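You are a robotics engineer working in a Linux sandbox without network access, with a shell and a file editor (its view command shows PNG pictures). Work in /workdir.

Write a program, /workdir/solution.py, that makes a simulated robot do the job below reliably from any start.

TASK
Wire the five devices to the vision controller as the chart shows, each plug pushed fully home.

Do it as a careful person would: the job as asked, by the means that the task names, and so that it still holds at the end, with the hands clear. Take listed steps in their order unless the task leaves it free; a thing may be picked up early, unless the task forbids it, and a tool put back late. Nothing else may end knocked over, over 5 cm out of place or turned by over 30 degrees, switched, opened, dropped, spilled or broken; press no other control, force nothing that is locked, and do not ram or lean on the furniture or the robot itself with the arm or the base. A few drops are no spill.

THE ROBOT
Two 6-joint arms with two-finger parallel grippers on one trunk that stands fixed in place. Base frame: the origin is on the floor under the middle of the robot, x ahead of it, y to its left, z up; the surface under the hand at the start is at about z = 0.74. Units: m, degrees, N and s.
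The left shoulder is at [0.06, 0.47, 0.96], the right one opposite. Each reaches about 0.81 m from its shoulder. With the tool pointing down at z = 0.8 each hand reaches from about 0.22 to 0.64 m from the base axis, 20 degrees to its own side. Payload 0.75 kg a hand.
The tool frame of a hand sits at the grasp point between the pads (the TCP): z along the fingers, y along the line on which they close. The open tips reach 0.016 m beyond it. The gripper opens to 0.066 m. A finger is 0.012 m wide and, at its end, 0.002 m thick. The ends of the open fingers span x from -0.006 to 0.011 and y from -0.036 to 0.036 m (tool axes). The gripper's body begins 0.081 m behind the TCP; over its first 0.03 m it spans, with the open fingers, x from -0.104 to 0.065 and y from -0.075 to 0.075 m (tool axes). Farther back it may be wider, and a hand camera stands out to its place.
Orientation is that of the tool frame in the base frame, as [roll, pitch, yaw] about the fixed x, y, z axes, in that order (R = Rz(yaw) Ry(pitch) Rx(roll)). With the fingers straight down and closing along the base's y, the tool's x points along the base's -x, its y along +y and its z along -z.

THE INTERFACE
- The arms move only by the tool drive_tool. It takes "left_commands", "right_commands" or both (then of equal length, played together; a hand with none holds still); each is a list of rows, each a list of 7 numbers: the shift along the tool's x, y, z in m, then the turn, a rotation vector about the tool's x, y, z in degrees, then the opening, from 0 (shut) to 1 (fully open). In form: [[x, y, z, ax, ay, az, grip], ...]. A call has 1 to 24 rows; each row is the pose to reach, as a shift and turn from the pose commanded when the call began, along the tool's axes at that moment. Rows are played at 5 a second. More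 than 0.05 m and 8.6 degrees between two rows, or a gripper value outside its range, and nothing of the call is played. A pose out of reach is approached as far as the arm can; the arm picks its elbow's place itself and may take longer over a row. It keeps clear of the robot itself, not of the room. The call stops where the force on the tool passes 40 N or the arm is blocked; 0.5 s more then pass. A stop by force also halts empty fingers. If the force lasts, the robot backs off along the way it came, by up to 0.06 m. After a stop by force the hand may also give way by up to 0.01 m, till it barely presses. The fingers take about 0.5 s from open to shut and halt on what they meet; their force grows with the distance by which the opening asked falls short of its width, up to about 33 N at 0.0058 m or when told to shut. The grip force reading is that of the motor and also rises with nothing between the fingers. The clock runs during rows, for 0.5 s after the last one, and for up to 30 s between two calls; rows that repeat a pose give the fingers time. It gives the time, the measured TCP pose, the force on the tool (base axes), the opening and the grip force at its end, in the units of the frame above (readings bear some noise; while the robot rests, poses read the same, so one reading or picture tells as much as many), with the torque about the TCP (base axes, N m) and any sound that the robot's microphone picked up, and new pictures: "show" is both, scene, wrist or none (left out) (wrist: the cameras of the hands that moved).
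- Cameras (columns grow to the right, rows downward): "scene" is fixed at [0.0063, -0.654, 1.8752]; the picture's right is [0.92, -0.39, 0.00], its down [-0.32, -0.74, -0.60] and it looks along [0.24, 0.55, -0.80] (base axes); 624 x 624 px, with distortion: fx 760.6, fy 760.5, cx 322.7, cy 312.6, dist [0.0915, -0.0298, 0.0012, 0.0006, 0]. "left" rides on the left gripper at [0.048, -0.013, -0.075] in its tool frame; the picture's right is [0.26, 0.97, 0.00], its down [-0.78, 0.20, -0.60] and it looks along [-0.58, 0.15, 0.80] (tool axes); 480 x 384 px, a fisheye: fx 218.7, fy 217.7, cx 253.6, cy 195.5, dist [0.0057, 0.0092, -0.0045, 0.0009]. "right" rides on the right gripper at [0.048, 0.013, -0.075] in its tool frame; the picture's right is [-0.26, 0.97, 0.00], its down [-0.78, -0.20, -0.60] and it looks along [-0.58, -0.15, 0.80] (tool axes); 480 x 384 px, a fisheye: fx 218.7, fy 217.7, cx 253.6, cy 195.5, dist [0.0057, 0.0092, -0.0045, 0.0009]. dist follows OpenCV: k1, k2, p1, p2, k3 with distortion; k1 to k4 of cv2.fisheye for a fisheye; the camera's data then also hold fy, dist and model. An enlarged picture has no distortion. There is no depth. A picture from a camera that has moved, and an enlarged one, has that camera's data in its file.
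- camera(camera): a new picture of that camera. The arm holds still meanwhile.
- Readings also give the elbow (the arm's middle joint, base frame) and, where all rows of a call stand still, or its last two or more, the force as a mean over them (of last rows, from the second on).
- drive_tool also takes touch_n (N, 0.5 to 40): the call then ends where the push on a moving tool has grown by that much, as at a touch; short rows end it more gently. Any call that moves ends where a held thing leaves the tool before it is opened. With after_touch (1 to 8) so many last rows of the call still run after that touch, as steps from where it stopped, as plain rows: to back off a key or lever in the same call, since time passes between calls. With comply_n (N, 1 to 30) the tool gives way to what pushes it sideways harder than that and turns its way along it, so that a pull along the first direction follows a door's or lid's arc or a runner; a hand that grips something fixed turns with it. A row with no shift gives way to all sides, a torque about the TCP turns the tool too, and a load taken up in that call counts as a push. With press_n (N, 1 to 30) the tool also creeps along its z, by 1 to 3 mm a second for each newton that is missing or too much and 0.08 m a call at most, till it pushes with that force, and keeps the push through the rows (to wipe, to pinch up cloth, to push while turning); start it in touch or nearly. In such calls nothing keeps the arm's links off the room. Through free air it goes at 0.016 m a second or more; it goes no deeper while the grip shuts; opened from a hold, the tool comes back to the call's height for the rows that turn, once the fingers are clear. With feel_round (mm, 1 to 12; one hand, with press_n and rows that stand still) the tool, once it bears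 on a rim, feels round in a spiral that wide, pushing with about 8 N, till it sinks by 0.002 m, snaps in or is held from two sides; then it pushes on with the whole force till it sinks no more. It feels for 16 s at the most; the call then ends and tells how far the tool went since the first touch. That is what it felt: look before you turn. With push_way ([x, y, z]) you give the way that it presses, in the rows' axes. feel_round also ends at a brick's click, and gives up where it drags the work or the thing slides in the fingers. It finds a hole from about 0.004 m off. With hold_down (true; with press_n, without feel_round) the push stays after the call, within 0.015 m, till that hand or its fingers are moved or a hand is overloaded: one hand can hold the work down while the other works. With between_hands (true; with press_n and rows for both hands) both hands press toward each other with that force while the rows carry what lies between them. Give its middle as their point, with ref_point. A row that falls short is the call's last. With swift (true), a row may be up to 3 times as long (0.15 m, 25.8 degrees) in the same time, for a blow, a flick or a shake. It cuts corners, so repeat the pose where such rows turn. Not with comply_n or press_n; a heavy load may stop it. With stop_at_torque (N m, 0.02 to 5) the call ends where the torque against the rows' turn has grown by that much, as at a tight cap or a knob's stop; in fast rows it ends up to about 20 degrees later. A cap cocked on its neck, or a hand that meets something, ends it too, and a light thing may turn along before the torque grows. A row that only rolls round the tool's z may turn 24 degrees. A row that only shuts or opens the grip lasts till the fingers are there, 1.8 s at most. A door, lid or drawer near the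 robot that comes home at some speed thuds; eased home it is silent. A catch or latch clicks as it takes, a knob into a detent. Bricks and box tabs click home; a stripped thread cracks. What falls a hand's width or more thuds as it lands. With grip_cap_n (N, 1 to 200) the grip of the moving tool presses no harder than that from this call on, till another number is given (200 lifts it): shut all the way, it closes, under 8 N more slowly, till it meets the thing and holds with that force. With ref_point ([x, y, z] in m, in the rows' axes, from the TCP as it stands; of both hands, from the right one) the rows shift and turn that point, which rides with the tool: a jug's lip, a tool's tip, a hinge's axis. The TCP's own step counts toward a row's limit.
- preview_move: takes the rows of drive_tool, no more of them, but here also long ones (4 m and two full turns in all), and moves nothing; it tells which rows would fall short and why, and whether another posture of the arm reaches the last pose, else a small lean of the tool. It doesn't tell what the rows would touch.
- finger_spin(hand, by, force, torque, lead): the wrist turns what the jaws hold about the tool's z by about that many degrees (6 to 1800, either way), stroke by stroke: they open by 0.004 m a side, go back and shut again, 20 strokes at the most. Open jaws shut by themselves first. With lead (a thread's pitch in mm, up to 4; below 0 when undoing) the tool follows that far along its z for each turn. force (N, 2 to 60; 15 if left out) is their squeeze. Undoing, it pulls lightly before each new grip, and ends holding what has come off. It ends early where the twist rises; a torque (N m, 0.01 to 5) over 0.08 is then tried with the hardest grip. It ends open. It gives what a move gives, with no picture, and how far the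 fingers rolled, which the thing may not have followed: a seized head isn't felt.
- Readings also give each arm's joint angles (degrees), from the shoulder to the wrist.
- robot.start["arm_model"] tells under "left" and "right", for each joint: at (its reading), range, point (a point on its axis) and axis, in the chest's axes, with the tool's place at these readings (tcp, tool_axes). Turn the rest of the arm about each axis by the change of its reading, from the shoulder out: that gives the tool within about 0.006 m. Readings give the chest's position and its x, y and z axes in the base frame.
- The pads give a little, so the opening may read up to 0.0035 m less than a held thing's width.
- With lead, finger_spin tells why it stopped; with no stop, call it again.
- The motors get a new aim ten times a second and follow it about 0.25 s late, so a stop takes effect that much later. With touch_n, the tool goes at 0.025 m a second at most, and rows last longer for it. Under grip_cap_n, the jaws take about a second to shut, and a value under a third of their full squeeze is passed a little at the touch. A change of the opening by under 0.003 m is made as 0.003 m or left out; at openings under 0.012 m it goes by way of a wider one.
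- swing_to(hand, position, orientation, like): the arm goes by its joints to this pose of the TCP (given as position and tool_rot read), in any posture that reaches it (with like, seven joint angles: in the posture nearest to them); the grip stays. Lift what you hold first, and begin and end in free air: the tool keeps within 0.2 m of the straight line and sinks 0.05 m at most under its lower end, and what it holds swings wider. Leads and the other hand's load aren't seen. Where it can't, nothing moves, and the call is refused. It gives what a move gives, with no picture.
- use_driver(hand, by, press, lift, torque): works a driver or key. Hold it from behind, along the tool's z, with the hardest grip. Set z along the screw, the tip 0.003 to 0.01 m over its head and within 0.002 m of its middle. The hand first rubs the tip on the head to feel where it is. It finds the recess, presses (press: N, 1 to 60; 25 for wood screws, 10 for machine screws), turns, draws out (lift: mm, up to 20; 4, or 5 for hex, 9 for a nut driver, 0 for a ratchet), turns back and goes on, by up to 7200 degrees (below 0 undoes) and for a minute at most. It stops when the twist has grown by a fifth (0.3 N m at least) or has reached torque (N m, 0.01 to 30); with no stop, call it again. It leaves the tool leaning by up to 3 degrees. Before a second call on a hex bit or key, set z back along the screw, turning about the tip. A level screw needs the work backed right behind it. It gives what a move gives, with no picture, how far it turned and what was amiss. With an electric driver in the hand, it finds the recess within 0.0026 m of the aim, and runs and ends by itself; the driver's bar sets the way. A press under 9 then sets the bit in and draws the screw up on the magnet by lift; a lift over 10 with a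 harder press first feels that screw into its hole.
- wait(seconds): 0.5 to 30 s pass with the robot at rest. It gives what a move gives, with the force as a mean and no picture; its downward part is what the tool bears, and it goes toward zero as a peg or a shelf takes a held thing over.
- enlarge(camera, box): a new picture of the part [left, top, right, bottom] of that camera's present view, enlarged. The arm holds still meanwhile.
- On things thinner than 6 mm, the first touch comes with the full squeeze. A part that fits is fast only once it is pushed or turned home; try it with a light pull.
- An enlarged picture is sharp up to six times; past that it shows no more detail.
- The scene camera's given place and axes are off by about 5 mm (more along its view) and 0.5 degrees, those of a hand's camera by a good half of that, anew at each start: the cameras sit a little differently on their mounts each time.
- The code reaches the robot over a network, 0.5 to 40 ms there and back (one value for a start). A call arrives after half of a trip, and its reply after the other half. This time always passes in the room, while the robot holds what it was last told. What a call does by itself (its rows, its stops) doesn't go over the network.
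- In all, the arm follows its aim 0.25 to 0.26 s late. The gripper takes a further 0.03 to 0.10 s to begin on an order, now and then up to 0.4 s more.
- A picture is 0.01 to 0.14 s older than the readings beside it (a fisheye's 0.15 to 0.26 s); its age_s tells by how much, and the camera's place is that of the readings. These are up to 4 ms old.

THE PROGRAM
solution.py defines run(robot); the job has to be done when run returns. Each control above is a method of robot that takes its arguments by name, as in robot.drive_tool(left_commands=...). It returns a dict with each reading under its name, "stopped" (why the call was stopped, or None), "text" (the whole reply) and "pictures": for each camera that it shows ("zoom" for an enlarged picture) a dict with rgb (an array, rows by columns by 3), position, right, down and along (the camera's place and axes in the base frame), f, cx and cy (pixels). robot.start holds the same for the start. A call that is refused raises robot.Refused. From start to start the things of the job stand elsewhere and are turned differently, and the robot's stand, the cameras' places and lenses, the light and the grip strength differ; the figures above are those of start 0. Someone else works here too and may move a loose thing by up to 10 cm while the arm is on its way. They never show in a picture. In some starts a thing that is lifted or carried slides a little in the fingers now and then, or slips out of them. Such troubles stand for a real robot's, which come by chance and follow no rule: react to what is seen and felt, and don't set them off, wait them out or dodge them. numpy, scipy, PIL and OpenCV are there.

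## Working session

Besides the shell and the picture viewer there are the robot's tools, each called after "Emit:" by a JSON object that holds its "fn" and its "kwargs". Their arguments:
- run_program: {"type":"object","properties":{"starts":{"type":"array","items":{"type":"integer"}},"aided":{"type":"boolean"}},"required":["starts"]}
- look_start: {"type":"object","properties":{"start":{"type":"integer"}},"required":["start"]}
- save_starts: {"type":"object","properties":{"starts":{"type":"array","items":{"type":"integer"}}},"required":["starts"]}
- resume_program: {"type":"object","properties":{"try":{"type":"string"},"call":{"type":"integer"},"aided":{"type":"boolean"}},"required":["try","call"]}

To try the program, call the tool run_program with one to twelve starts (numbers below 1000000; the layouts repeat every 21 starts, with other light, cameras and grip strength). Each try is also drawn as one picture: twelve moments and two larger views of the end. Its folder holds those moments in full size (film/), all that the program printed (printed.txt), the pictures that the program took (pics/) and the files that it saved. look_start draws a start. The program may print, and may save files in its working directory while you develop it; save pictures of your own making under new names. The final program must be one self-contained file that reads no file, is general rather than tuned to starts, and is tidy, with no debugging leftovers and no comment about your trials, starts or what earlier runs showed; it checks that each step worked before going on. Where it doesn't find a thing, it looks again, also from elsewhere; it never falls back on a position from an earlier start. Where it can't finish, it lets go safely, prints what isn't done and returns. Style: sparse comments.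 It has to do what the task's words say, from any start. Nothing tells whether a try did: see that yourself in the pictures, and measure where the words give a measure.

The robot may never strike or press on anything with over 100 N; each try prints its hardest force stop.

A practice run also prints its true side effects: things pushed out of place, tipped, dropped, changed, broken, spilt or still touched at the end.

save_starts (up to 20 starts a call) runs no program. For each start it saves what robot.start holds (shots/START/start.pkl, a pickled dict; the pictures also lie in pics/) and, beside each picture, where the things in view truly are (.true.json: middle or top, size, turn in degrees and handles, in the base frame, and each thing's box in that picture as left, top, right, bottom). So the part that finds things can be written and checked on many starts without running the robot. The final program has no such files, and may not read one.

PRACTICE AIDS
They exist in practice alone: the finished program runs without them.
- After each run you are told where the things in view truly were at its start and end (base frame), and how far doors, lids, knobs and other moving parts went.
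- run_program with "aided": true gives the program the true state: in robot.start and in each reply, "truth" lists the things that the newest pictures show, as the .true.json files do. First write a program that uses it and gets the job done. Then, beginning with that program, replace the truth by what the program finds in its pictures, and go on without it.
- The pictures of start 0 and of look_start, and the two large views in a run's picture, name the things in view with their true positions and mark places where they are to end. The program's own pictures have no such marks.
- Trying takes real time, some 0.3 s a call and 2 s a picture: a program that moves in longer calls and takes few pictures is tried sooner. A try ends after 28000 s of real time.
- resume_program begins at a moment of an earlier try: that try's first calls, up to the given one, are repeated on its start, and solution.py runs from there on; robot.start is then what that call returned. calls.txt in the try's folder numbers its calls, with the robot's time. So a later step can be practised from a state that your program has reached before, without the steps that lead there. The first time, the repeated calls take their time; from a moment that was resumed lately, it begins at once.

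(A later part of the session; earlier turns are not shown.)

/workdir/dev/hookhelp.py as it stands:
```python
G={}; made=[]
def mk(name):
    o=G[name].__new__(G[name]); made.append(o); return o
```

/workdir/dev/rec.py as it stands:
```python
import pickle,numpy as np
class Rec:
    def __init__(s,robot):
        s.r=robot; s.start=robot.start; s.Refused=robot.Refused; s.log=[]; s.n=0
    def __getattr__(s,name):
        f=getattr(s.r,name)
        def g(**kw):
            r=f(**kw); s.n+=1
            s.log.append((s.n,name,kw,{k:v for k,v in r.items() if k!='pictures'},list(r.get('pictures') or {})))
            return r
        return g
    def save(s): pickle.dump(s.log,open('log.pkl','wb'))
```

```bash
            x, y, _ = place(inv(self.rig), handle.point)
            under = x > -0.15 and any(abs(y - seat) < 0.09 for seat in self.seated)
            hindrance = handle.hindrance(TABLE + np.array([0.02, 0.04]) if under else ())
            misses = [np.linalg.norm(handle.point - point) for shape, point in self.failed if shape is handle.shape]
            handle.clear = hindrance < 0.06 and not any(d < 0.004 for d in misses)
            costs.append((cost + 25 * hindrance + sum(3 * (d < 0.004) + 1.0 * (d < 0.02) for d in misses), handle))
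        return sorted(costs, key=lambda c: c[0])

    def on_its_side(self, end):
        return end.seen and any(apart(end.plug, P, end.kind) < 0.006 for P in self.rolled)

    def can_pick(self, arm, T, width):
        return all(self.reaches(arm, shift(z=z) @ T, width + SPARE) for z in (0, HOVER))

    def easiest(self, handle, choices):
        """Of these choices (cost, arm, pitch, lean, ...), the cheapest with which the handle can be reached."""
        options = []
        for cost, arm, pitch, lean, *rest in choices:
            T = handle.at @ handle.tool(pitch, lean)
            q = arm.posture(T)
            if ease(q) > 0:
                options.append((cost + strain(q), T, arm, pitch, lean, *rest))
        options.sort(key=lambda o: o[0])
        return next(((o[0], *o[2:]) for o in options if self.can_pick(o[2], o[1], handle.shape.width)), None)

    def find_plug(self, arm, view, handle):
        """The handle as it shows from just above, if the plug is still there, upright and clear."""
        kind, P = handle.end.kind, handle.at
        middle = place(P, kind.middle)[:2]
        found = [Q for _, Q in view.plugs(kind, self.seats(kind), middle - 0.035, middle + 0.035)
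                 if apart(P, Q, kind) < 0.025 and abs(wrap(heading(Q) - heading(P))) < 35 * DEG]
        if not found:
            show('none', view.pic)  #D
            return None
        P, share = fit_plug(arm, view.pic, kind, found[0], spread((0.005, 0.005, 0.003), np.array([3, 5, 10]) * DEG), (16, 8, 5, 3, 3))
        log('inspect', kind.colour, share, lie(P), lie(inv(handle.at) @ P))  #D
        end = End(kind, [view], P)
        for back in (handle.back, 0.016, 0.021):
            seen = Handle(end, level(P), kind, back, handle.lift)
            log('hindrance', back, seen.hindrance(), seen.covered())  #D
            if seen.hindrance() < 0.08 + 0.1 * (not handle.clear):
                return seen
        show('blocked', view.pic, mask=end.images[0])  #D
        return None

    def find_cord(self, view, handle):
        """The handle as it shows from just above, if the cord is still there."""
        kind, line = handle.end.kind, table_grid((-0.012, -0.0015), (0.0121, 0.0016), 0.0015, 0)
        tries = [(view.read(view.colours[kind.colour], place(F, line)).mean() - 12 * abs(y) - 0.2 * abs(a), F)
                 for y in np.arange(-14, 15) * MM for a in np.arange(-40, 41, 5) * DEG for F in [handle.at @ shift(0, y) @ turn(2, a)]]
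        score, F = max(tries, key=lambda t: t[0])
        log('cord', score, lie(inv(handle.at) @ F))  #D
        show('cord', view.pic, (view.back @ F, [CORD.body]))  #D
        return Handle(handle.end, F, CORD, along=handle.along) if score > 0.45 else None

    def pick(self, arm, handle, pitch, lean):
        """Takes hold of the handle; returns it as it was found and its frame in the tool, or None."""
        kind, shape = handle.end.kind, handle.shape
        above = shift(z=HOVER) @ handle.at @ handle.tool(pitch, lean)
        if not any(self.travel(arm, above, shape.width + SPARE, step=0.048) for _ in range(2)):
            return None
        view = View(arm, arm.look(handle.point, 160), self.rig)
        seen = self.find_cord(view, handle) if shape is CORD else self.find_plug(arm, view, handle)
        if seen is None:
            return None
        F, G = seen.at, seen.tool(pitch, lean)
        if not self.reaches(arm, F @ G, shape.width + SPARE, 0.001):
            log('cannot reach')  #D
            return None
        arm.move(shift(z=0.016) @ F @ G, step=0.02)
        if shape is CORD:
            G = shift(z=-1.5 * MM) @ G
        else:
            pic = arm.look(place(F, kind.middle), 120)
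            F, share = fit_plug(arm, pic, kind, seen.end.plug, spread(0.003, np.array([3, 4, 5]) * DEG), (16, 8, 5, 3, 3))
            log('close', share, lie(F))  #D
            keep('close', arm, pic, kind, F)  #D
            if share < 0.4:
                return None
        arm.move(level(F) @ G, step=0.008, force=np.zeros(3))
        log('down', lie(arm.pose)[:3] - lie(level(F) @ G)[:3], arm.force)  #D
        held = squared(inv(arm.pose) @ F)
        if (arm.pose - level(F) @ G)[2, 3] < 0.005:
            arm.grip(0, rows=3)
            log('grip', arm.width * 1000)  #D
            if kind.colour == 'green' and shape is kind and arm.width < kind.width - 1.65 * MM or kind.height - 0.003 < arm.width < kind.width - 0.004 and shape is kind:
                self.rolled.append(handle.end.plug)
                log('ROLLED')  #D
            elif shape.width - 0.003 < arm.width < shape.width + 0.002:
                return seen, held
        show('badgrip', arm.look(handle.point, 120))  #D
        self.let_go(arm, shape)
        return None

    def let_go(self, arm, shape):
        arm.grip(max(arm.width, shape.width) + SPARE, rows=2)
        arm.move(shift(z=0.03) @ arm.pose @ shift(z=-0.015), step=0.015, hold=0)

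    def resting_place(self, arm, handle, held, takers):
        """Where to lay a held end so that it stays put, lies free, and a hand that serves its socket can take it."""
        end, kind = handle.end, handle.end.kind
        P, behind = level(end.plug), int((handle.along + 0.16) / CORD_STEP)
        anchor = end.cord[behind][:3, 3] if behind < len(end.cord) else place(P, [-handle.along - 0.19, 0, 0])
        drawn, tether = P[:3, 3] - anchor, kind.reach - handle.along - 0.06
        if not end.seen:
            tether = (len(end.cord) * CORD_STEP - handle.along) - 0.02
        footprint = table_grid((-0.04, -0.02), (0.013, 0.0201), 0.002, CORD_Z - P[2, 3])
        side = SIDE[min(takers, key=lambda t: t[0])[1].hand]
        places = []
        for X in table_grid((0.27, -0.36), (self.rig[0, 3] - 0.1, 0.361), 0.015, P[2, 3]).reshape(-1, 3):
            way, far = X - anchor, np.linalg.norm(X - P[:3, 3])
            swing = wrap(np.arctan2(way[1], way[0]) - np.arctan2(drawn[1], drawn[0]))
            cost = 3 * far + 0.7 * abs(swing) + 15 * max(0, np.linalg.norm(drawn) - np.linalg.norm(way)) + 20 * max(0, 0.08 - side * X[1])
            if far > 0.03:
                places += [(cost + 0.7 * abs(a), X, heading(P) + swing + a) for a in np.array([0, -20, 20]) * DEG]
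        best = np.inf, None
        for cost, X, yaw in sorted(places, key=lambda p: p[0]):
            if cost > best[0]:
                break
            Z = frame(None, X) @ turn(2, yaw)
            F = Z @ inv(P) @ handle.at
            T = F @ inv(held)
            cost += strain(arm.posture(T)) / 2
            if cost > min(best[0], 14) or any(np.linalg.norm((F - S)[:3, 3]) > tether for S in self.seats(kind)):
                continue
            cost += 30 * end.clutter(place(Z, footprint), 0.1)
            for a in (-15 * DEG, 15 * DEG):
                if cost < best[0]:
                    cost += min(strain(taker.posture(Z @ turn(2, a) @ grasp(kind, pitch))) for _, taker, pitch, *_ in takers[:3]) / 3
            if cost < best[0] and self.can_pick(arm, T, handle.shape.width):
                best = cost, T
        return best

    def lay(self, arm, shape, T):
        """Lays what the hand holds down with the tool at T."""
        self.travel(arm, shift(z=0.025) @ T, step=0.025)
        log('lay', lie(T), arm.width * 1000)  #D
        if arm.width > 0.001:
            arm.move(shift(z=MM) @ T, step=0.008, force=np.zeros(3))
        self.let_go(arm, shape)
E
cat > src/80_job.py <<'E'


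# ---------------------------------------------------------------- plugging in

class Plugging(Bench):

    def align(self, arm, kind, held, y, belief):
        """Looks between the fingers: corrects the arm's pose by the lettering and the plug's by its outline."""
        pic = arm.look((place(self.rig, [0, y, 0.016]) + place(arm.pose @ held, kind.middle)) / 2, 140)
        guess = inv(self.rig) @ arm.camera
        if belief is None:
            prior = spread(0.003, 0.5 * DEG)
        else:
            step = inv(guess) @ belief[0]
            drift = 0.2 * MM + 0.015 * np.linalg.norm(step[:3, 3])
            prior = np.linalg.inv(adjoint(step) @ np.linalg.inv(belief[1]) @ adjoint(step).T + np.linalg.inv(spread(drift, 0.1 * DEG)))
        camera, info, good = fit_face([pic], guess, prior, (0.006, 0.002, 0.0012))
        before = arm.pose @ held @ shift(kind.tip)  #D
        arm.fix = self.rig @ camera @ inv(arm.mount) @ inv(arm.model(arm.q))
        log('face', len(good), (arm.pose @ held @ shift(kind.tip) - before)[:3, 3] * 1000)  #D
        return self.refit(arm, pic, kind, held), (camera, prior + info)

    def refit(self, arm, pic, kind, held):
        """The plug's pose in the fingers, or None where they have lost it."""
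        if arm.width < kind.height - 0.004:
            return None
        fits = [fit_plug(arm, pic, kind, arm.pose @ held, spread((0.002, 0.0005, 0.0015), np.array([2, 4, 1]) * DEG), (12, 8, 5, 3, 3))]
        if fits[0][1] < 0.7:
            fits += [fit_plug(arm, pic, kind, arm.pose @ held @ shift(x) @ turn(1, a * DEG),
                              spread((0.004, 0.0007, 0.003), np.array([3, 10, 2]) * DEG), (24, 16, 8, 5, 3, 3))
                     for x in (-0.003, 0.003) for a in (-10, 10)]
        P, share = max(fits, key=lambda f: f[1])
        log('held', share, inv(held) @ inv(arm.pose) @ P)  #D
        return inv(arm.pose) @ P if share > 0.4 else held

    def push(self, arm, T, newtons):
        """Heads for T along the sockets' axis, ready to bear that force."""
        q = arm.posture(T)
        if q is None:
            return False
        along, across = self.rig[:3, 0], self.rig[:3, 1]
        lever = jacobian(arm.hand, q)[:, 0]
        torque = newtons * along @ lever
        sideways = (np.clip(torque, -6.3, 6.3) - torque) / (across @ lever)
        return arm.follow([q], step=0.012, force=newtons * along + sideways * across)

    def tip(self, arm, kind, held, y):
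        """Where the held plug's tip is in the frame of the socket at y."""
        return place(inv(self.socket(y)) @ arm.pose @ held, [kind.tip, 0, 0])

    def press_home(self, arm, kind, held, y):
        """Pushes a plug that has entered its socket harder and harder until it snaps in."""
        heard = len(self.heard)
        for newtons in (6, 10, 13, 16, 19, 22, 25, 28):
            depth = self.tip(arm, kind, held, y)[0]
            ahead = self.rig[:3, 0] * np.clip(kind.tip + MM - depth, 0, 0.004)
            moved = self.push(arm, frame(None, ahead) @ arm.pose, newtons)
            log('push', newtons, self.tip(arm, kind, held, y) * 1000, arm.force)  #D
            if not moved or self.heard[heard:] or np.linalg.norm(self.tip(arm, kind, held, y)[1:]) > 0.004 or np.linalg.norm(arm.force) > 35:
                break
        arm.move(arm.pose, step=0.02, force=np.zeros(3))
        log('relax', self.tip(arm, kind, held, y) * 1000, arm.force)  #D
        return 'snap' in self.heard[heard:] or 'click' in self.heard[heard:]

    def insert(self, arm, kind, held, y, roll):
        """Plugs the held plug into the socket at y; returns whether it is home, and the grip on it if not."""
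        def at(depth, aside=0.0, up=0.0):
            return self.socket(y) @ shift(depth - kind.tip, aside, up) @ turn(0, roll) @ inv(held)

        def tip():
            return self.tip(arm, kind, held, y)

        def state(tag): log(tag, lie(inv(self.socket(y)) @ arm.pose @ held @ shift(kind.tip)), 'F', arm.force, 'w', arm.width * 1000)  #D
        self.travel(arm, at(-0.035, 0, 0.02), step=0.025)
        held, belief = self.align(arm, kind, held, y, None)
        for attempt in range(4):
            if held is None or not self.reaches(arm, at(kind.tip), kind.width, 0):
                break
            arm.anchor()
            arm.move(at(-0.012, 0, 0.001), step=0.012)
            state('near')  #D
            held, belief = self.align(arm, kind, held, y, belief)
            if held is None:
                break
            for depth in (-0.007, -0.003, -0.0015):
                if depth < -0.002 or np.linalg.norm(tip()[1:]) > 0.6 * MM:
                    arm.move(at(depth))
                    state('at')  #D
            heard = len(self.heard)
            for depth, newtons in ((0.003, 2), (0.005, 4)):
                if tip()[0] < 0.0025:
                    self.push(arm, at(depth), newtons)
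                    state('touch')  #D
            if tip()[0] < 0.002:
                way = held[:3, 0].tolist()
                reply = self.call('drive_tool', **{arm.hand + '_commands': [[0] * 7] * 2}, press_n=8, feel_round=3, push_way=way)
                log(reply['text'][:400])  #D
                arm.drift()
                state('felt')  #D
            if 'snap' in self.heard[heard:] or tip()[0] > 0.002 and self.press_home(arm, kind, held, y):
                return True, held
            self.align(arm, kind, held, y, belief)  #D
            state('missed')  #D
            arm.move(at(tip()[0] - 0.008, *tip()[1:]), at(-0.02, 0, 0.002), step=0.008, force=np.zeros(3))
        return False, held

    def gap(self, arm, kind, y):
        """How far a picture shows the plug standing out of the socket at y; None where it shows no plug there."""
        pic = arm.look(place(self.rig, [-0.01, y, 0.003]), 170)
        camera, _, good = fit_face([pic], inv(self.rig) @ arm.camera, spread(0.004, 0.7 * DEG), (0.005, 0.002, 0.0012))
        arm.fix = self.rig @ camera @ inv(arm.mount) @ inv(arm.model(arm.q))
        fits = []
        for out in (0, kind.tip / 2):
            if not fits or fits[0][1] < 0.8:
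                fits.append(fit_plug(arm, pic, kind, self.socket(y) @ shift(-out), spread((0.004, 0.0004, 0.0004), 1.5 * DEG), (16, 8, 5, 3, 3)))
        P, share = max(fits, key=lambda f: f[1])
        log('gap', len(good), share, lie(inv(self.socket(y)) @ P))  #D
        return -(inv(self.socket(y)) @ P)[0, 3] if share > 0.45 else None

    def grips(self, kind, y):
        """The ways to serve the socket at y, best first: (cost, arm, pitch, roll about the plug)."""
        grips = []
        for arm in self.arms.values():
            lever = abs(self.socket(y)[1, 3] - shoulder(arm.hand)[1])
            for pitch in np.arange(15, 41, 5) * DEG:
                for roll in np.array([0, -15, -30] if kind.round else [0]) * DEG * SIDE[arm.hand]:
                    poses = [self.socket(y) @ shift(x, 0, z) @ turn(0, roll) @ grasp(kind, pitch) for x, z in ((0.003, 0), (-0.05, 0.02))]
                    if all(self.reaches(arm, T, kind.width + SPARE) for T in poses):
                        cost = sum(strain(arm.posture(T)) for T in poses) + abs(pitch / DEG - 28) / 15 + abs(roll) * 2 + 5 * lever
                        grips.append((cost, arm, pitch, roll))
        return sorted(grips, key=lambda g: g[0])

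    def confirm(self, arm, kind, y, pitch, roll):
        """From just above a plug in its socket: sees that it is home, and pushes it home if it isn't."""
        for _ in range(3):
            gap = self.gap(arm, kind, y)
            if gap is None or gap < 1.3 * MM:
                return gap is not None
            P = self.socket(y) @ shift(-gap) @ turn(0, roll)
            T = P @ grasp(kind, pitch)
            arm.move(shift(z=0.02) @ T, T, step=0.01, opening=kind.width + SPARE)
            held = squared(inv(arm.pose) @ P)
            arm.grip(0, rows=3)
            self.press_home(arm, kind, held, y)
            self.let_go(arm, kind)
        return False

    def revisit(self, y):
        """Looks at a plug that was home and forgets it where it has come out."""
        kind = self.seated.pop(y)
        _, arm, pitch, roll = self.grips(kind, y)[0]
        arm.fix = np.eye(4)
        self.travel(arm, self.socket(y) @ shift(-0.01, 0, 0.04) @ turn(0, roll) @ grasp(kind, pitch), kind.width + SPARE)
        if self.confirm(arm, kind, y, pitch, roll):
            self.seated[y] = kind


# ---------------------------------------------------------------- the job

class Job(Plugging):

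    def free_sockets(self, kind):
        return [y for y in (DEVICES[kind.device], PORTS[kind.device]) if y not in self.seated]

    def crossing(self, end, ends, y):
        """Whether taking this end to the socket at y would cross the lead's other end."""
        others = [e for e in ends if e is not end and e.seen]
        if not others:
            return False
        on_the_left = (inv(end.plug) @ others[0].plug)[1, 3] < 0
        return on_the_left != (y == max(self.free_sockets(end.kind)))

    def direct(self, ends, handles, grips):
        """The best grasp that serves both to pick a plug up and to plug it in."""
        options = []
        for cost, handle in handles:
            kind = handle.end.kind
            if handle.shape is kind and handle.clear and not handle.lift and handle.back > 0.015 and not handle.covered():
                leans = np.array([0, 10, -10, 20, -20, 30, -30] if kind.round else [0, 8, -8]) * DEG
                for i, y in enumerate(grips):
                    extra = cost + 0.7 * i + self.crossing(handle.end, ends, y)
                    option = self.easiest(handle, [(extra + c + abs(lean) * 6, arm, pitch, lean, roll, y, handle)
                                                   for c, arm, pitch, roll in grips[y][:10] for lean in leans])
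                    options += [option] if option else []
        return min(options, key=lambda o: o[0], default=None)

    def indirect(self, ends, handles, y, takers):
        """The best grasp with which to move an end to a better place, or to roll a plug upright."""
        best, tried = None, 0
        for cost, handle in handles:
            cost += self.crossing(handle.end, ends, y) - 2 * (not handle.end.seen)
            if tried >= 6 or best and cost + 3 > best[0]:
                break
            rolling = self.on_its_side(handle.end) and handle.along < 0.08
            leans = np.array([ROLL, -ROLL]) if rolling else np.array([0, 10, -10, 20, -20, 30, -30]) * DEG
            pitches = np.array([30, 20, 10, 0, -10, -20]) * DEG
            liked = 25 * DEG if handle.shape is not CORD and not handle.lift else 10 * DEG
            for arm in self.arms.values():
                option = self.easiest(handle, [(cost + 2 * abs(p - liked) + 5 * abs(a) * (not rolling), arm, p, a) for p in pitches for a in leans])
                if option:
                    tried += 1
                    total, _, pitch, lean = option
                    held = inv(handle.tool(pitch, -lean if rolling else lean * (handle.shape is CORD)))
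                    price, T = self.resting_place(arm, handle, held, takers)
                    if T is not None and (best is None or total + price < best[0]):
                        best = total + price, arm, pitch, lean, handle, shift(z=0.004 * rolling) @ T
        return best

    def plug_in(self, arm, pitch, lean, roll, y, handle, takers):
        kind = handle.end.kind
        taken = self.pick(arm, handle, pitch, lean)
        if taken is None:
            return False
        arm.move(shift(z=0.035) @ arm.pose, step=0.012, hold=0)
        home, held = self.insert(arm, kind, taken[1], y, roll)
        if held is not None and not home:
            arm.fix = np.eye(4)
            T = self.resting_place(arm, handle, held, takers)[1]
            self.lay(arm, kind, handle.at @ inv(held) if T is None else T)
            return False
        self.let_go(arm, kind)
        if home and self.confirm(arm, kind, y, pitch, roll):
            self.seated[y] = kind
        return y in self.seated

    def relocate(self, arm, pitch, lean, handle, T):
        taken = self.pick(arm, handle, pitch, lean)
        if taken is None:
            return False
        seen, held = taken
        if seen.shape is not CORD:
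            T = T @ inv(handle.tool(pitch, 0)) @ inv(held)
        if seen.covered():
            end = handle.end
            way = np.sign(seen.at[:3, 0] @ end.cord[int(handle.along / CORD_STEP)][:3, 0]) if handle.shape is CORD else 1
            out = frame(None, seen.at[:3, 0] * way * (-0.04 if end.seen else -0.08) + [0, 0, 0.01]) @ arm.pose
            if self.reaches(arm, out, handle.shape.width):
                arm.move(shift(z=0.008) @ arm.pose, out, step=0.012, hold=0)
        arm.move(shift(z=0.035) @ arm.pose, step=0.012, hold=0)
        self.lay(arm, handle.shape, T)
        return True

    def step(self, kind):
        """One move toward this lead's plugs being home."""
        ends = self.loose_ends(kind)
        grips = {y: self.grips(kind, y) for y in self.free_sockets(kind)}
        handles = sorted((h for end in ends for h in self.handles(end)), key=lambda h: h[0])
        plan = self.direct(ends, handles, grips)
        if plan:
            _, arm, pitch, lean, roll, y, handle = plan
            log('PLUG', kind.colour, arm.hand, y, plan[0], lie(handle.at)[[0, 1, 5]], handle.back, np.array([pitch, lean, roll]) / DEG)  #D
            done = self.plug_in(arm, pitch, lean, roll, y, handle, grips[y])
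        else:
            y = next(iter(grips))
            plan = self.indirect(ends, handles, y, grips[y]) if grips[y] else None
            if plan is None:
                log('NO PLAN')  #D
                return
            _, arm, pitch, lean, handle, T = plan
            log('MOVE', kind.colour, arm.hand, plan[0], lie(handle.at)[[0, 1, 5]], 'cord %.3f' % handle.along if handle.shape is CORD else (handle.back, handle.lift), np.array([pitch, lean]) / DEG, 'to', lie(T @ inv(handle.tool(pitch, 0))))  #D
            done = self.relocate(*plan[1:])
        if not done:
            self.failed.append((handle.shape, handle.point))

    def work(self):
        while True:
            if 'pop' in self.heard:
                self.heard = ''
                for y in sorted(self.seated):
                    self.revisit(y)
            pending = [KINDS[c] for c in ORDER if self.free_sockets(KINDS[c]) and self.steps[c] < 16]
            if not pending:
                break
            kind = min(pending, key=lambda k: self.steps[k.colour] // 8)
            checkpoint(self, kind.colour)  #D
            self.steps[kind.colour] += 1
            self.step(kind)
        for arm in self.arms.values():
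            self.park(arm)


ORDER = ('white', 'red', 'blue', 'yellow', 'green')
E
python3 - <<'E'
p='/workdir/src/30_plugs.py'; s=open(p).read()
s=s.replace('''        self.tip = self.nose[0]
''','''        self.tip, self.reach = self.nose[0], abs(DEVICES[device] - PORTS[device]) + 0.37
''')
open(p,'w').write(s)
p='/workdir/src/70_plugging.py'; s=open(p).read()
s=s.replace("self.failed, self.rolled = [], []","self.failed, self.rolled, self.steps = [], [], dict.fromkeys(KINDS, 0)")
open(p,'w').write(s)
p='/workdir/dev/hook.py'; s=open(p).read()
s=s.replace('''def show(tag,pic,*items):
    if REC[0] is None: return
    im=pic.rgb.copy()
''','''def show_table(job,views,ends):
    grid=table_grid((0.15,-0.5),(0.56,0.5),MM,CORD_Z); im=np.zeros(grid.shape,np.uint8)
    for v in views[::-1]:
        ok=(v.read(v.open,grid)>0.9)&((grid[...,1]*v.eye[1]>0)|(im.sum(-1)==0)); im[ok]=v.read(v.pic.rgb,grid)[ok]
    px=lambda X:np.int32((np.asarray(X)[...,:2]-[0.15,-0.5])*1000)
    for e in ends:
        for F in e.cord[::2]: cv2.circle(im,tuple(map(int,px(F[:3,3]))),1,(0,0,0),-1)
        if e.seen: cv2.polylines(im,[cv2.convexHull(px(place(e.plug,S))) for S in (e.kind.body,e.kind.pin)],True,(255,0,255),1)
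        else: cv2.circle(im,tuple(map(int,px(e.plug[:3,3]))),8,(255,0,255),1)
    im=np.ascontiguousarray(im.transpose(1,0,2)[::-1,::-1,::-1])
    cv2.imwrite('t%04d.jpg'%ncall() if REC[0] else '/workdir/view/t.jpg',im,[1,90])
def keep(tag,arm,pic,kind,P):
    if REC[0] is None: return
    with open('k%04d_%s_%s.pkl'%(ncall(),tag,kind.colour),'wb') as f: Pk(f).dump((pic,arm.camera,arm.wood,arm.finger_covers(pic),P))
def show(tag,pic,*items,mask=None):
    if REC[0] is None: return
    im=pic.rgb.copy()
    if mask is not None: im[(mask>0.5)&(np.indices(mask.shape).sum(0)%4==0)]=(255,0,255)
''')
s=s.replace("        if isinstance(o,Kind): return o.colour","        if isinstance(o,Kind): return o.colour\n        if o is CORD: return 'cord'")
s=s.replace("return robot if k=='robot' else KINDS[k]","return robot if k=='robot' else CORD if k=='cord' else KINDS[k]")
s=s.replace("if robot is not None: robot.n=int(path[-8:-4])","if robot is not None: robot.n=int(path[-8:-4])")
open(p,'w').write(s)
E
cat > dev/full.py <<'E'


def run(robot):
    robot=record(robot); t=time.time()
    try:
        job=Job(robot)
        if job.set_up(): job.work()
        checkpoint(job,'end'); print('seated',len(job.seated),job.steps); log('SEATED',len(job.seated),job.steps)
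        show_table(job,job.overlook(0.17),[])
    finally:
        robot.save(); log('END real',time.time()-t,'cpu',time.process_time())
E
python3 build.py; cd dev; cat > t13.py <<'E'
from util import *
import sol
for k in map(int,sys.argv[1:]):
    job=restore(None,sorted(glob.glob(f'/workdir/runs/015_start{k}/ck*'))[-1]); job.seated={}; job.failed=[]; job.rolled=[]
    job.rig=shift(0.011)@job.rig
    views=[View(job.arms[h],job.out[h,0][0],job.rig) for h in HANDS]
    job.overlook=lambda *a: views
    job.plug_in=lambda *a: True; job.relocate=lambda *a: True
    print('== start',k)
    for c in ORDER:
        t=time.time(); job.step(KINDS[c]); print('   t %.1f'%(time.time()-t))
E
python3 t13.py 0 1 3 | cut -c1-200
```

```text
== start 0
ends white 0.87 0.84 (True, '[426.0 87.9 -50.0]', 60) (True, '[399.0 52.9 -50.0]', 21)
PLUG white left -0.066 6.97 [426.0 87.9 -50.0] 0.016 [40.0 -8.0 0.0]
   t 2.3
ends red 0.84 0.83 (True, '[416.1 -138.0 70.0]', 60) (True, '[382.1 -110.0 70.0]', 60)
MOVE red right 3.63 [382.1 -110.0 70.0] (0.016, 0.0) [10.0 0.0] to [330.0 30.0 746.5 0.0 0.0 69.0]
   t 2.4
ends blue 0.93 0.93 (True, '[312.6 182.8 -100.0]', 48) (True, '[355.6 186.8 -100.0]', 50)
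MOVE blue left 2.85 [355.6 186.8 -100.0] (0.016, 0.0) [30.0 0.0] to [330.0 -90.0 746.0 0.0 0.0 -76.0]
   t 1.9
ends yellow 0.85 0.84 (True, '[301.6 25.8 -80.0]', 60) (True, '[340.6 44.8 -80.0]', 60)
PLUG yellow left 0.188 1.93 [340.6 44.8 -80.0] 0.016 [25.0 0.0 0.0]
   t 1.8
ends green 0.90 0.85 (True, '[192.6 85.4 100.0]', 60) (True, '[235.6 81.7 100.0]', 60)
MOVE green left 10.1 [250.2 1.0 102.2] cord 0.045 [10.0 10.0] to [295.0 233.1 743.0 10.0 0.0 88.8]
   t 1.5
== start 1
ends white 0.85 0.74 (True, '[462.6 65.2 -100.0]', 52) (True, '[506.6 65.2 -100.0]', 3)
MOVE white left 2.94 [462.6 65.2 -100.0] (0.016, 0.0) [20.0 10.0] to [390.0 -90.0 746.0 0.0 0.0 -90.8]
   t 2.4
ends red 0.87 0.86 (True, '[336.6 7.6 80.0]', 60) (True, '[376.6 -10.4 80.0]', 60)
PLUG red left 0.28 4.06 [336.6 7.6 80.0] 0.016 [20.0 -10.0 0.0]
   t 1.4
ends blue 0.91 0.89 (True, '[294.6 123.2 -100.0]', 60) (True, '[337.6 127.2 -100.0]', 60)
MOVE blue left 2.73 [337.6 127.2 -100.0] (0.016, 0.0) [30.0 0.0] to [285.0 -90.0 746.0 0.0 0.0 -80.7]
   t 1.9
ends yellow 0.81 0.78 (True, '[203.5 48.0 -120.0]', 60) (True, '[246.5 40.0 -120.0]', 60)
PLUG yellow left 0.188 1.88 [246.5 40.0 -120.0] 0.016 [25.0 0.0 0.0]
   t 2.1
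ends green 0.82 0.81 (True, '[219.0 -96.2 90.0]', 58) (True, '[261.0 -105.2 90.0]', 59)
MOVE green right 11.7 [261.0 -105.2 90.0] (0.016, 0.0) [20.0 10.0] to [315.0 90.0 747.0 0.0 0.0 79.7]
   t 1.6
== start 3
ends white 0.86 0.73 (True, '[460.0 -56.2 -120.0]', 41) (True, '[500.0 -70.1 -120.0]', 60)
MOVE white right 3.09 [460.0 -56.2 -120.0] (0.016, 0.0) [-20.0 0.0] to [435.0 -195.0 746.0 0.0 0.0 -103.3]
   t 2.8
ends red 0.74 0.71 (True, '[475.0 -191.0 90.0]', 51) (True, '[518.0 -204.0 90.0]', 52)
PLUG red right 0.022 5.58 [475.0 -191.0 90.0] 0.016 [30.0 0.0 15.0]
   t 1.4
ends blue 0.84 0.84 (True, '[468.0 16.0 -90.0]', 60) (True, '[425.0 7.0 -90.0]', 60)
MOVE blue left 1.43 [425.0 7.0 -90.0] (0.016, 0.0) [30.0 0.0] to [360.0 -90.0 746.0 0.0 0.0 -81.8]
   t 2.4
ends yellow 0.77 0.74 (True, '[321.1 -25.1 -70.0]', 60) (True, '[358.1 -1.1 -70.0]', 60)
PLUG yellow left 0.188 1.95 [358.1 -1.1 -70.0] 0.016 [25.0 0.0 0.0]
   t 1.4
ends green 0.86 0.82 (True, '[200.0 -72.3 130.0]', 60) (True, '[246.0 -57.0 120.0]', 60)
MOVE green right 8.2 [273.8 -100.8 125.2] cord 0.015 [10.0 0.0] to [371.1 38.2 742.3 0.0 0.0 88.6]
   t 1.4
```

```bash
cd /workdir && ls && wc -l src/*.py dev/*.py && cat build.py && cat dev/hook.py dev/full.py
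```

```text
build.py
dev
pics
runs
shots
solution.py
src
start0
view
   152 src/10_geometry.py
    24 src/20_glyphs.py
   160 src/21_face.py
   191 src/30_plugs.py
    50 src/40_space.py
   169 src/50_arm.py
   169 src/60_cell.py
   134 src/65_table.py
   259 src/70_plugging.py
   282 src/80_job.py
    45 dev/armfit.py
    51 dev/armfit2.py
    89 dev/ba1.py
    62 dev/ba2.py
    42 dev/ba3.py
    44 dev/base.py
    36 dev/cam.py
    33 dev/e1.py
    43 dev/e2.py
    35 dev/e3.py
    24 dev/e4.py
    40 dev/e5.py
    20 dev/e6.py
    86 dev/face.py
    30 dev/fitall.py
    19 dev/font.py
    11 dev/full.py
    68 dev/hook.py
     3 dev/hookhelp.py
    28 dev/kin.py
    20 dev/lagfit.py
    27 dev/lagfit2.py
    14 dev/m.py
    10 dev/mont.py
    14 dev/mont2.py
    17 dev/plot.py
    12 dev/rec.py
    15 dev/rect1.py
    17 dev/rescale.py
  1658 dev/sol.py
    26 dev/stiff.py
    30 dev/stiff2.py
    14 dev/sweep.py
    13 dev/t1.py
     8 dev/t10.py
     6 dev/t11.py
    20 dev/t12.py
    11 dev/t13.py
     7 dev/t2.py
    36 dev/t3.py
     9 dev/t4.py
    14 dev/t5.py
     8 dev/t6.py
    13 dev/t7.py
    10 dev/t8.py
    13 dev/t9.py
    16 dev/tpl0.py
    28 dev/util.py
    14 dev/v.py
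     9 dev/v4.py
    26 dev/vec.py
    41 dev/vec2.py
  4575 total
import glob,sys,re
parts=sorted(glob.glob('/workdir/src/[0-9]*.py'))
s=''.join(open(p).read() for p in parts)
hook=open('/workdir/dev/hook.py').read()
open('/workdir/dev/sol.py','w').write(s+hook)
if len(sys.argv)>1:
    if sys.argv[1]=='final':
        s=''.join(l for l in s.splitlines(True) if not l.rstrip().endswith('#D'))
    else:
        s+=hook+open(sys.argv[1]).read()
    open('/workdir/solution.py','w').write(s)


# ---- development hooks
import sys,os,pickle,time
sys.path.insert(0,'/workdir/dev')
from rec import Rec
np.set_printoptions(precision=2,suppress=True,linewidth=200)
U=np.repeat([1000,1/DEG],3)
REC=[None]
def ncall(): return REC[0].n if REC[0] else 0
def fmt(v):
    if isinstance(v,np.ndarray) and v.shape==(4,4): v=untwist(v)*U
    if isinstance(v,np.ndarray): return '['+' '.join('%.1f'%x for x in v.ravel())+']'
    return '%.3g'%v if isinstance(v,(float,np.floating)) else str(v)
def log(*a):
    if REC[0] is None: print(*map(fmt,a)); return
    with open('log.txt','a') as f: print('%d'%ncall(),*map(fmt,a),file=f)
def lie(P):
    return np.r_[P[:3,3]*1000,Rotation.from_matrix(P[:3,:3]).as_euler('xyz',degrees=True)]
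def show_table(job,views,ends):
    grid=table_grid((0.15,-0.5),(0.56,0.5),MM,CORD_Z); im=np.zeros(grid.shape,np.uint8)
    for v in views[::-1]:
        ok=(v.read(v.open,grid)>0.9)&((grid[...,1]*v.eye[1]>0)|(im.sum(-1)==0)); im[ok]=v.read(v.pic.rgb,grid)[ok]
    px=lambda X:np.int32((np.asarray(X)[...,:2]-[0.15,-0.5])*1000)
    for e in ends:
        for F in e.cord[::2]: cv2.circle(im,tuple(map(int,px(F[:3,3]))),1,(0,0,0),-1)
        if e.seen: cv2.polylines(im,[cv2.convexHull(px(place(e.plug,S))) for S in (e.kind.body,e.kind.pin)],True,(255,0,255),1)
        else: cv2.circle(im,tuple(map(int,px(e.plug[:3,3]))),8,(255,0,255),1)
    im=np.ascontiguousarray(im.transpose(1,0,2)[::-1,::-1,::-1])
    cv2.imwrite('t%04d.jpg'%ncall() if REC[0] else '/workdir/view/t.jpg',im,[1,90])
def keep(tag,arm,pic,kind,P):
    if REC[0] is None: return
    with open('k%04d_%s_%s.pkl'%(ncall(),tag,kind.colour),'wb') as f: Pk(f).dump((pic,arm.camera,arm.wood,arm.finger_covers(pic),P))
def show(tag,pic,*items,mask=None):
    if REC[0] is None: return
    im=pic.rgb.copy()
    if mask is not None: im[(mask>0.5)&(np.indices(mask.shape).sum(0)%4==0)]=(255,0,255)
    for k,(T,solids) in enumerate(items):
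        for S in solids:
            cv2.polylines(im,[np.int32(hull(pic,T,S)[1]*16)],True,[(255,0,255),(0,255,255),(255,255,0)][k%3],1,cv2.LINE_AA,4)
    cv2.imwrite('d%04d_%s.jpg'%(ncall(),tag),im[::-1,::-1,::-1],[1,92])
class Pk(pickle.Pickler):
    def persistent_id(s,o):
        if isinstance(o,Rec): return 'robot'
        if isinstance(o,Kind): return o.colour
        if o is CORD: return 'cord'
    def reducer_override(s,o):
        if type(o).__name__ in globals() and globals()[type(o).__name__] is type(o) and not isinstance(o,(Rec,Kind)) and hasattr(o,'__dict__') and type(o).__module__==__name__:
            d=o.__dict__
            if isinstance(o,Picture): d={**d,'gray':None}
            return mk,(type(o).__name__,),d
        return NotImplemented
import hookhelp
mk=hookhelp.mk; hookhelp.G=globals()
def checkpoint(obj,tag=''):
    if REC[0] is None: return
    with open('ck%04d.pkl'%ncall(),'wb') as f: Pk(f).dump(obj)
    log('CHECKPOINT',tag)
def restore(robot,path):
    class Up(pickle.Unpickler):
        def persistent_load(s,k): return robot if k=='robot' else CORD if k=='cord' else KINDS[k]
    hookhelp.made.clear(); o=Up(open(path,'rb')).load()
    for p in hookhelp.made:
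        if isinstance(p,Picture): p.gray=p.rgb.astype(np.float32).mean(2)
    if robot is not None: robot.n=int(path[-8:-4])
    return o
def record(robot):
    REC[0]=Rec(robot); return REC[0]


def run(robot):
    robot=record(robot); t=time.time()
    try:
        job=Job(robot)
        if job.set_up(): job.work()
        checkpoint(job,'end'); print('seated',len(job.seated),job.steps); log('SEATED',len(job.seated),job.steps)
        show_table(job,job.overlook(0.17),[])
    finally:
        robot.save(); log('END real',time.time()-t,'cpu',time.process_time())
```

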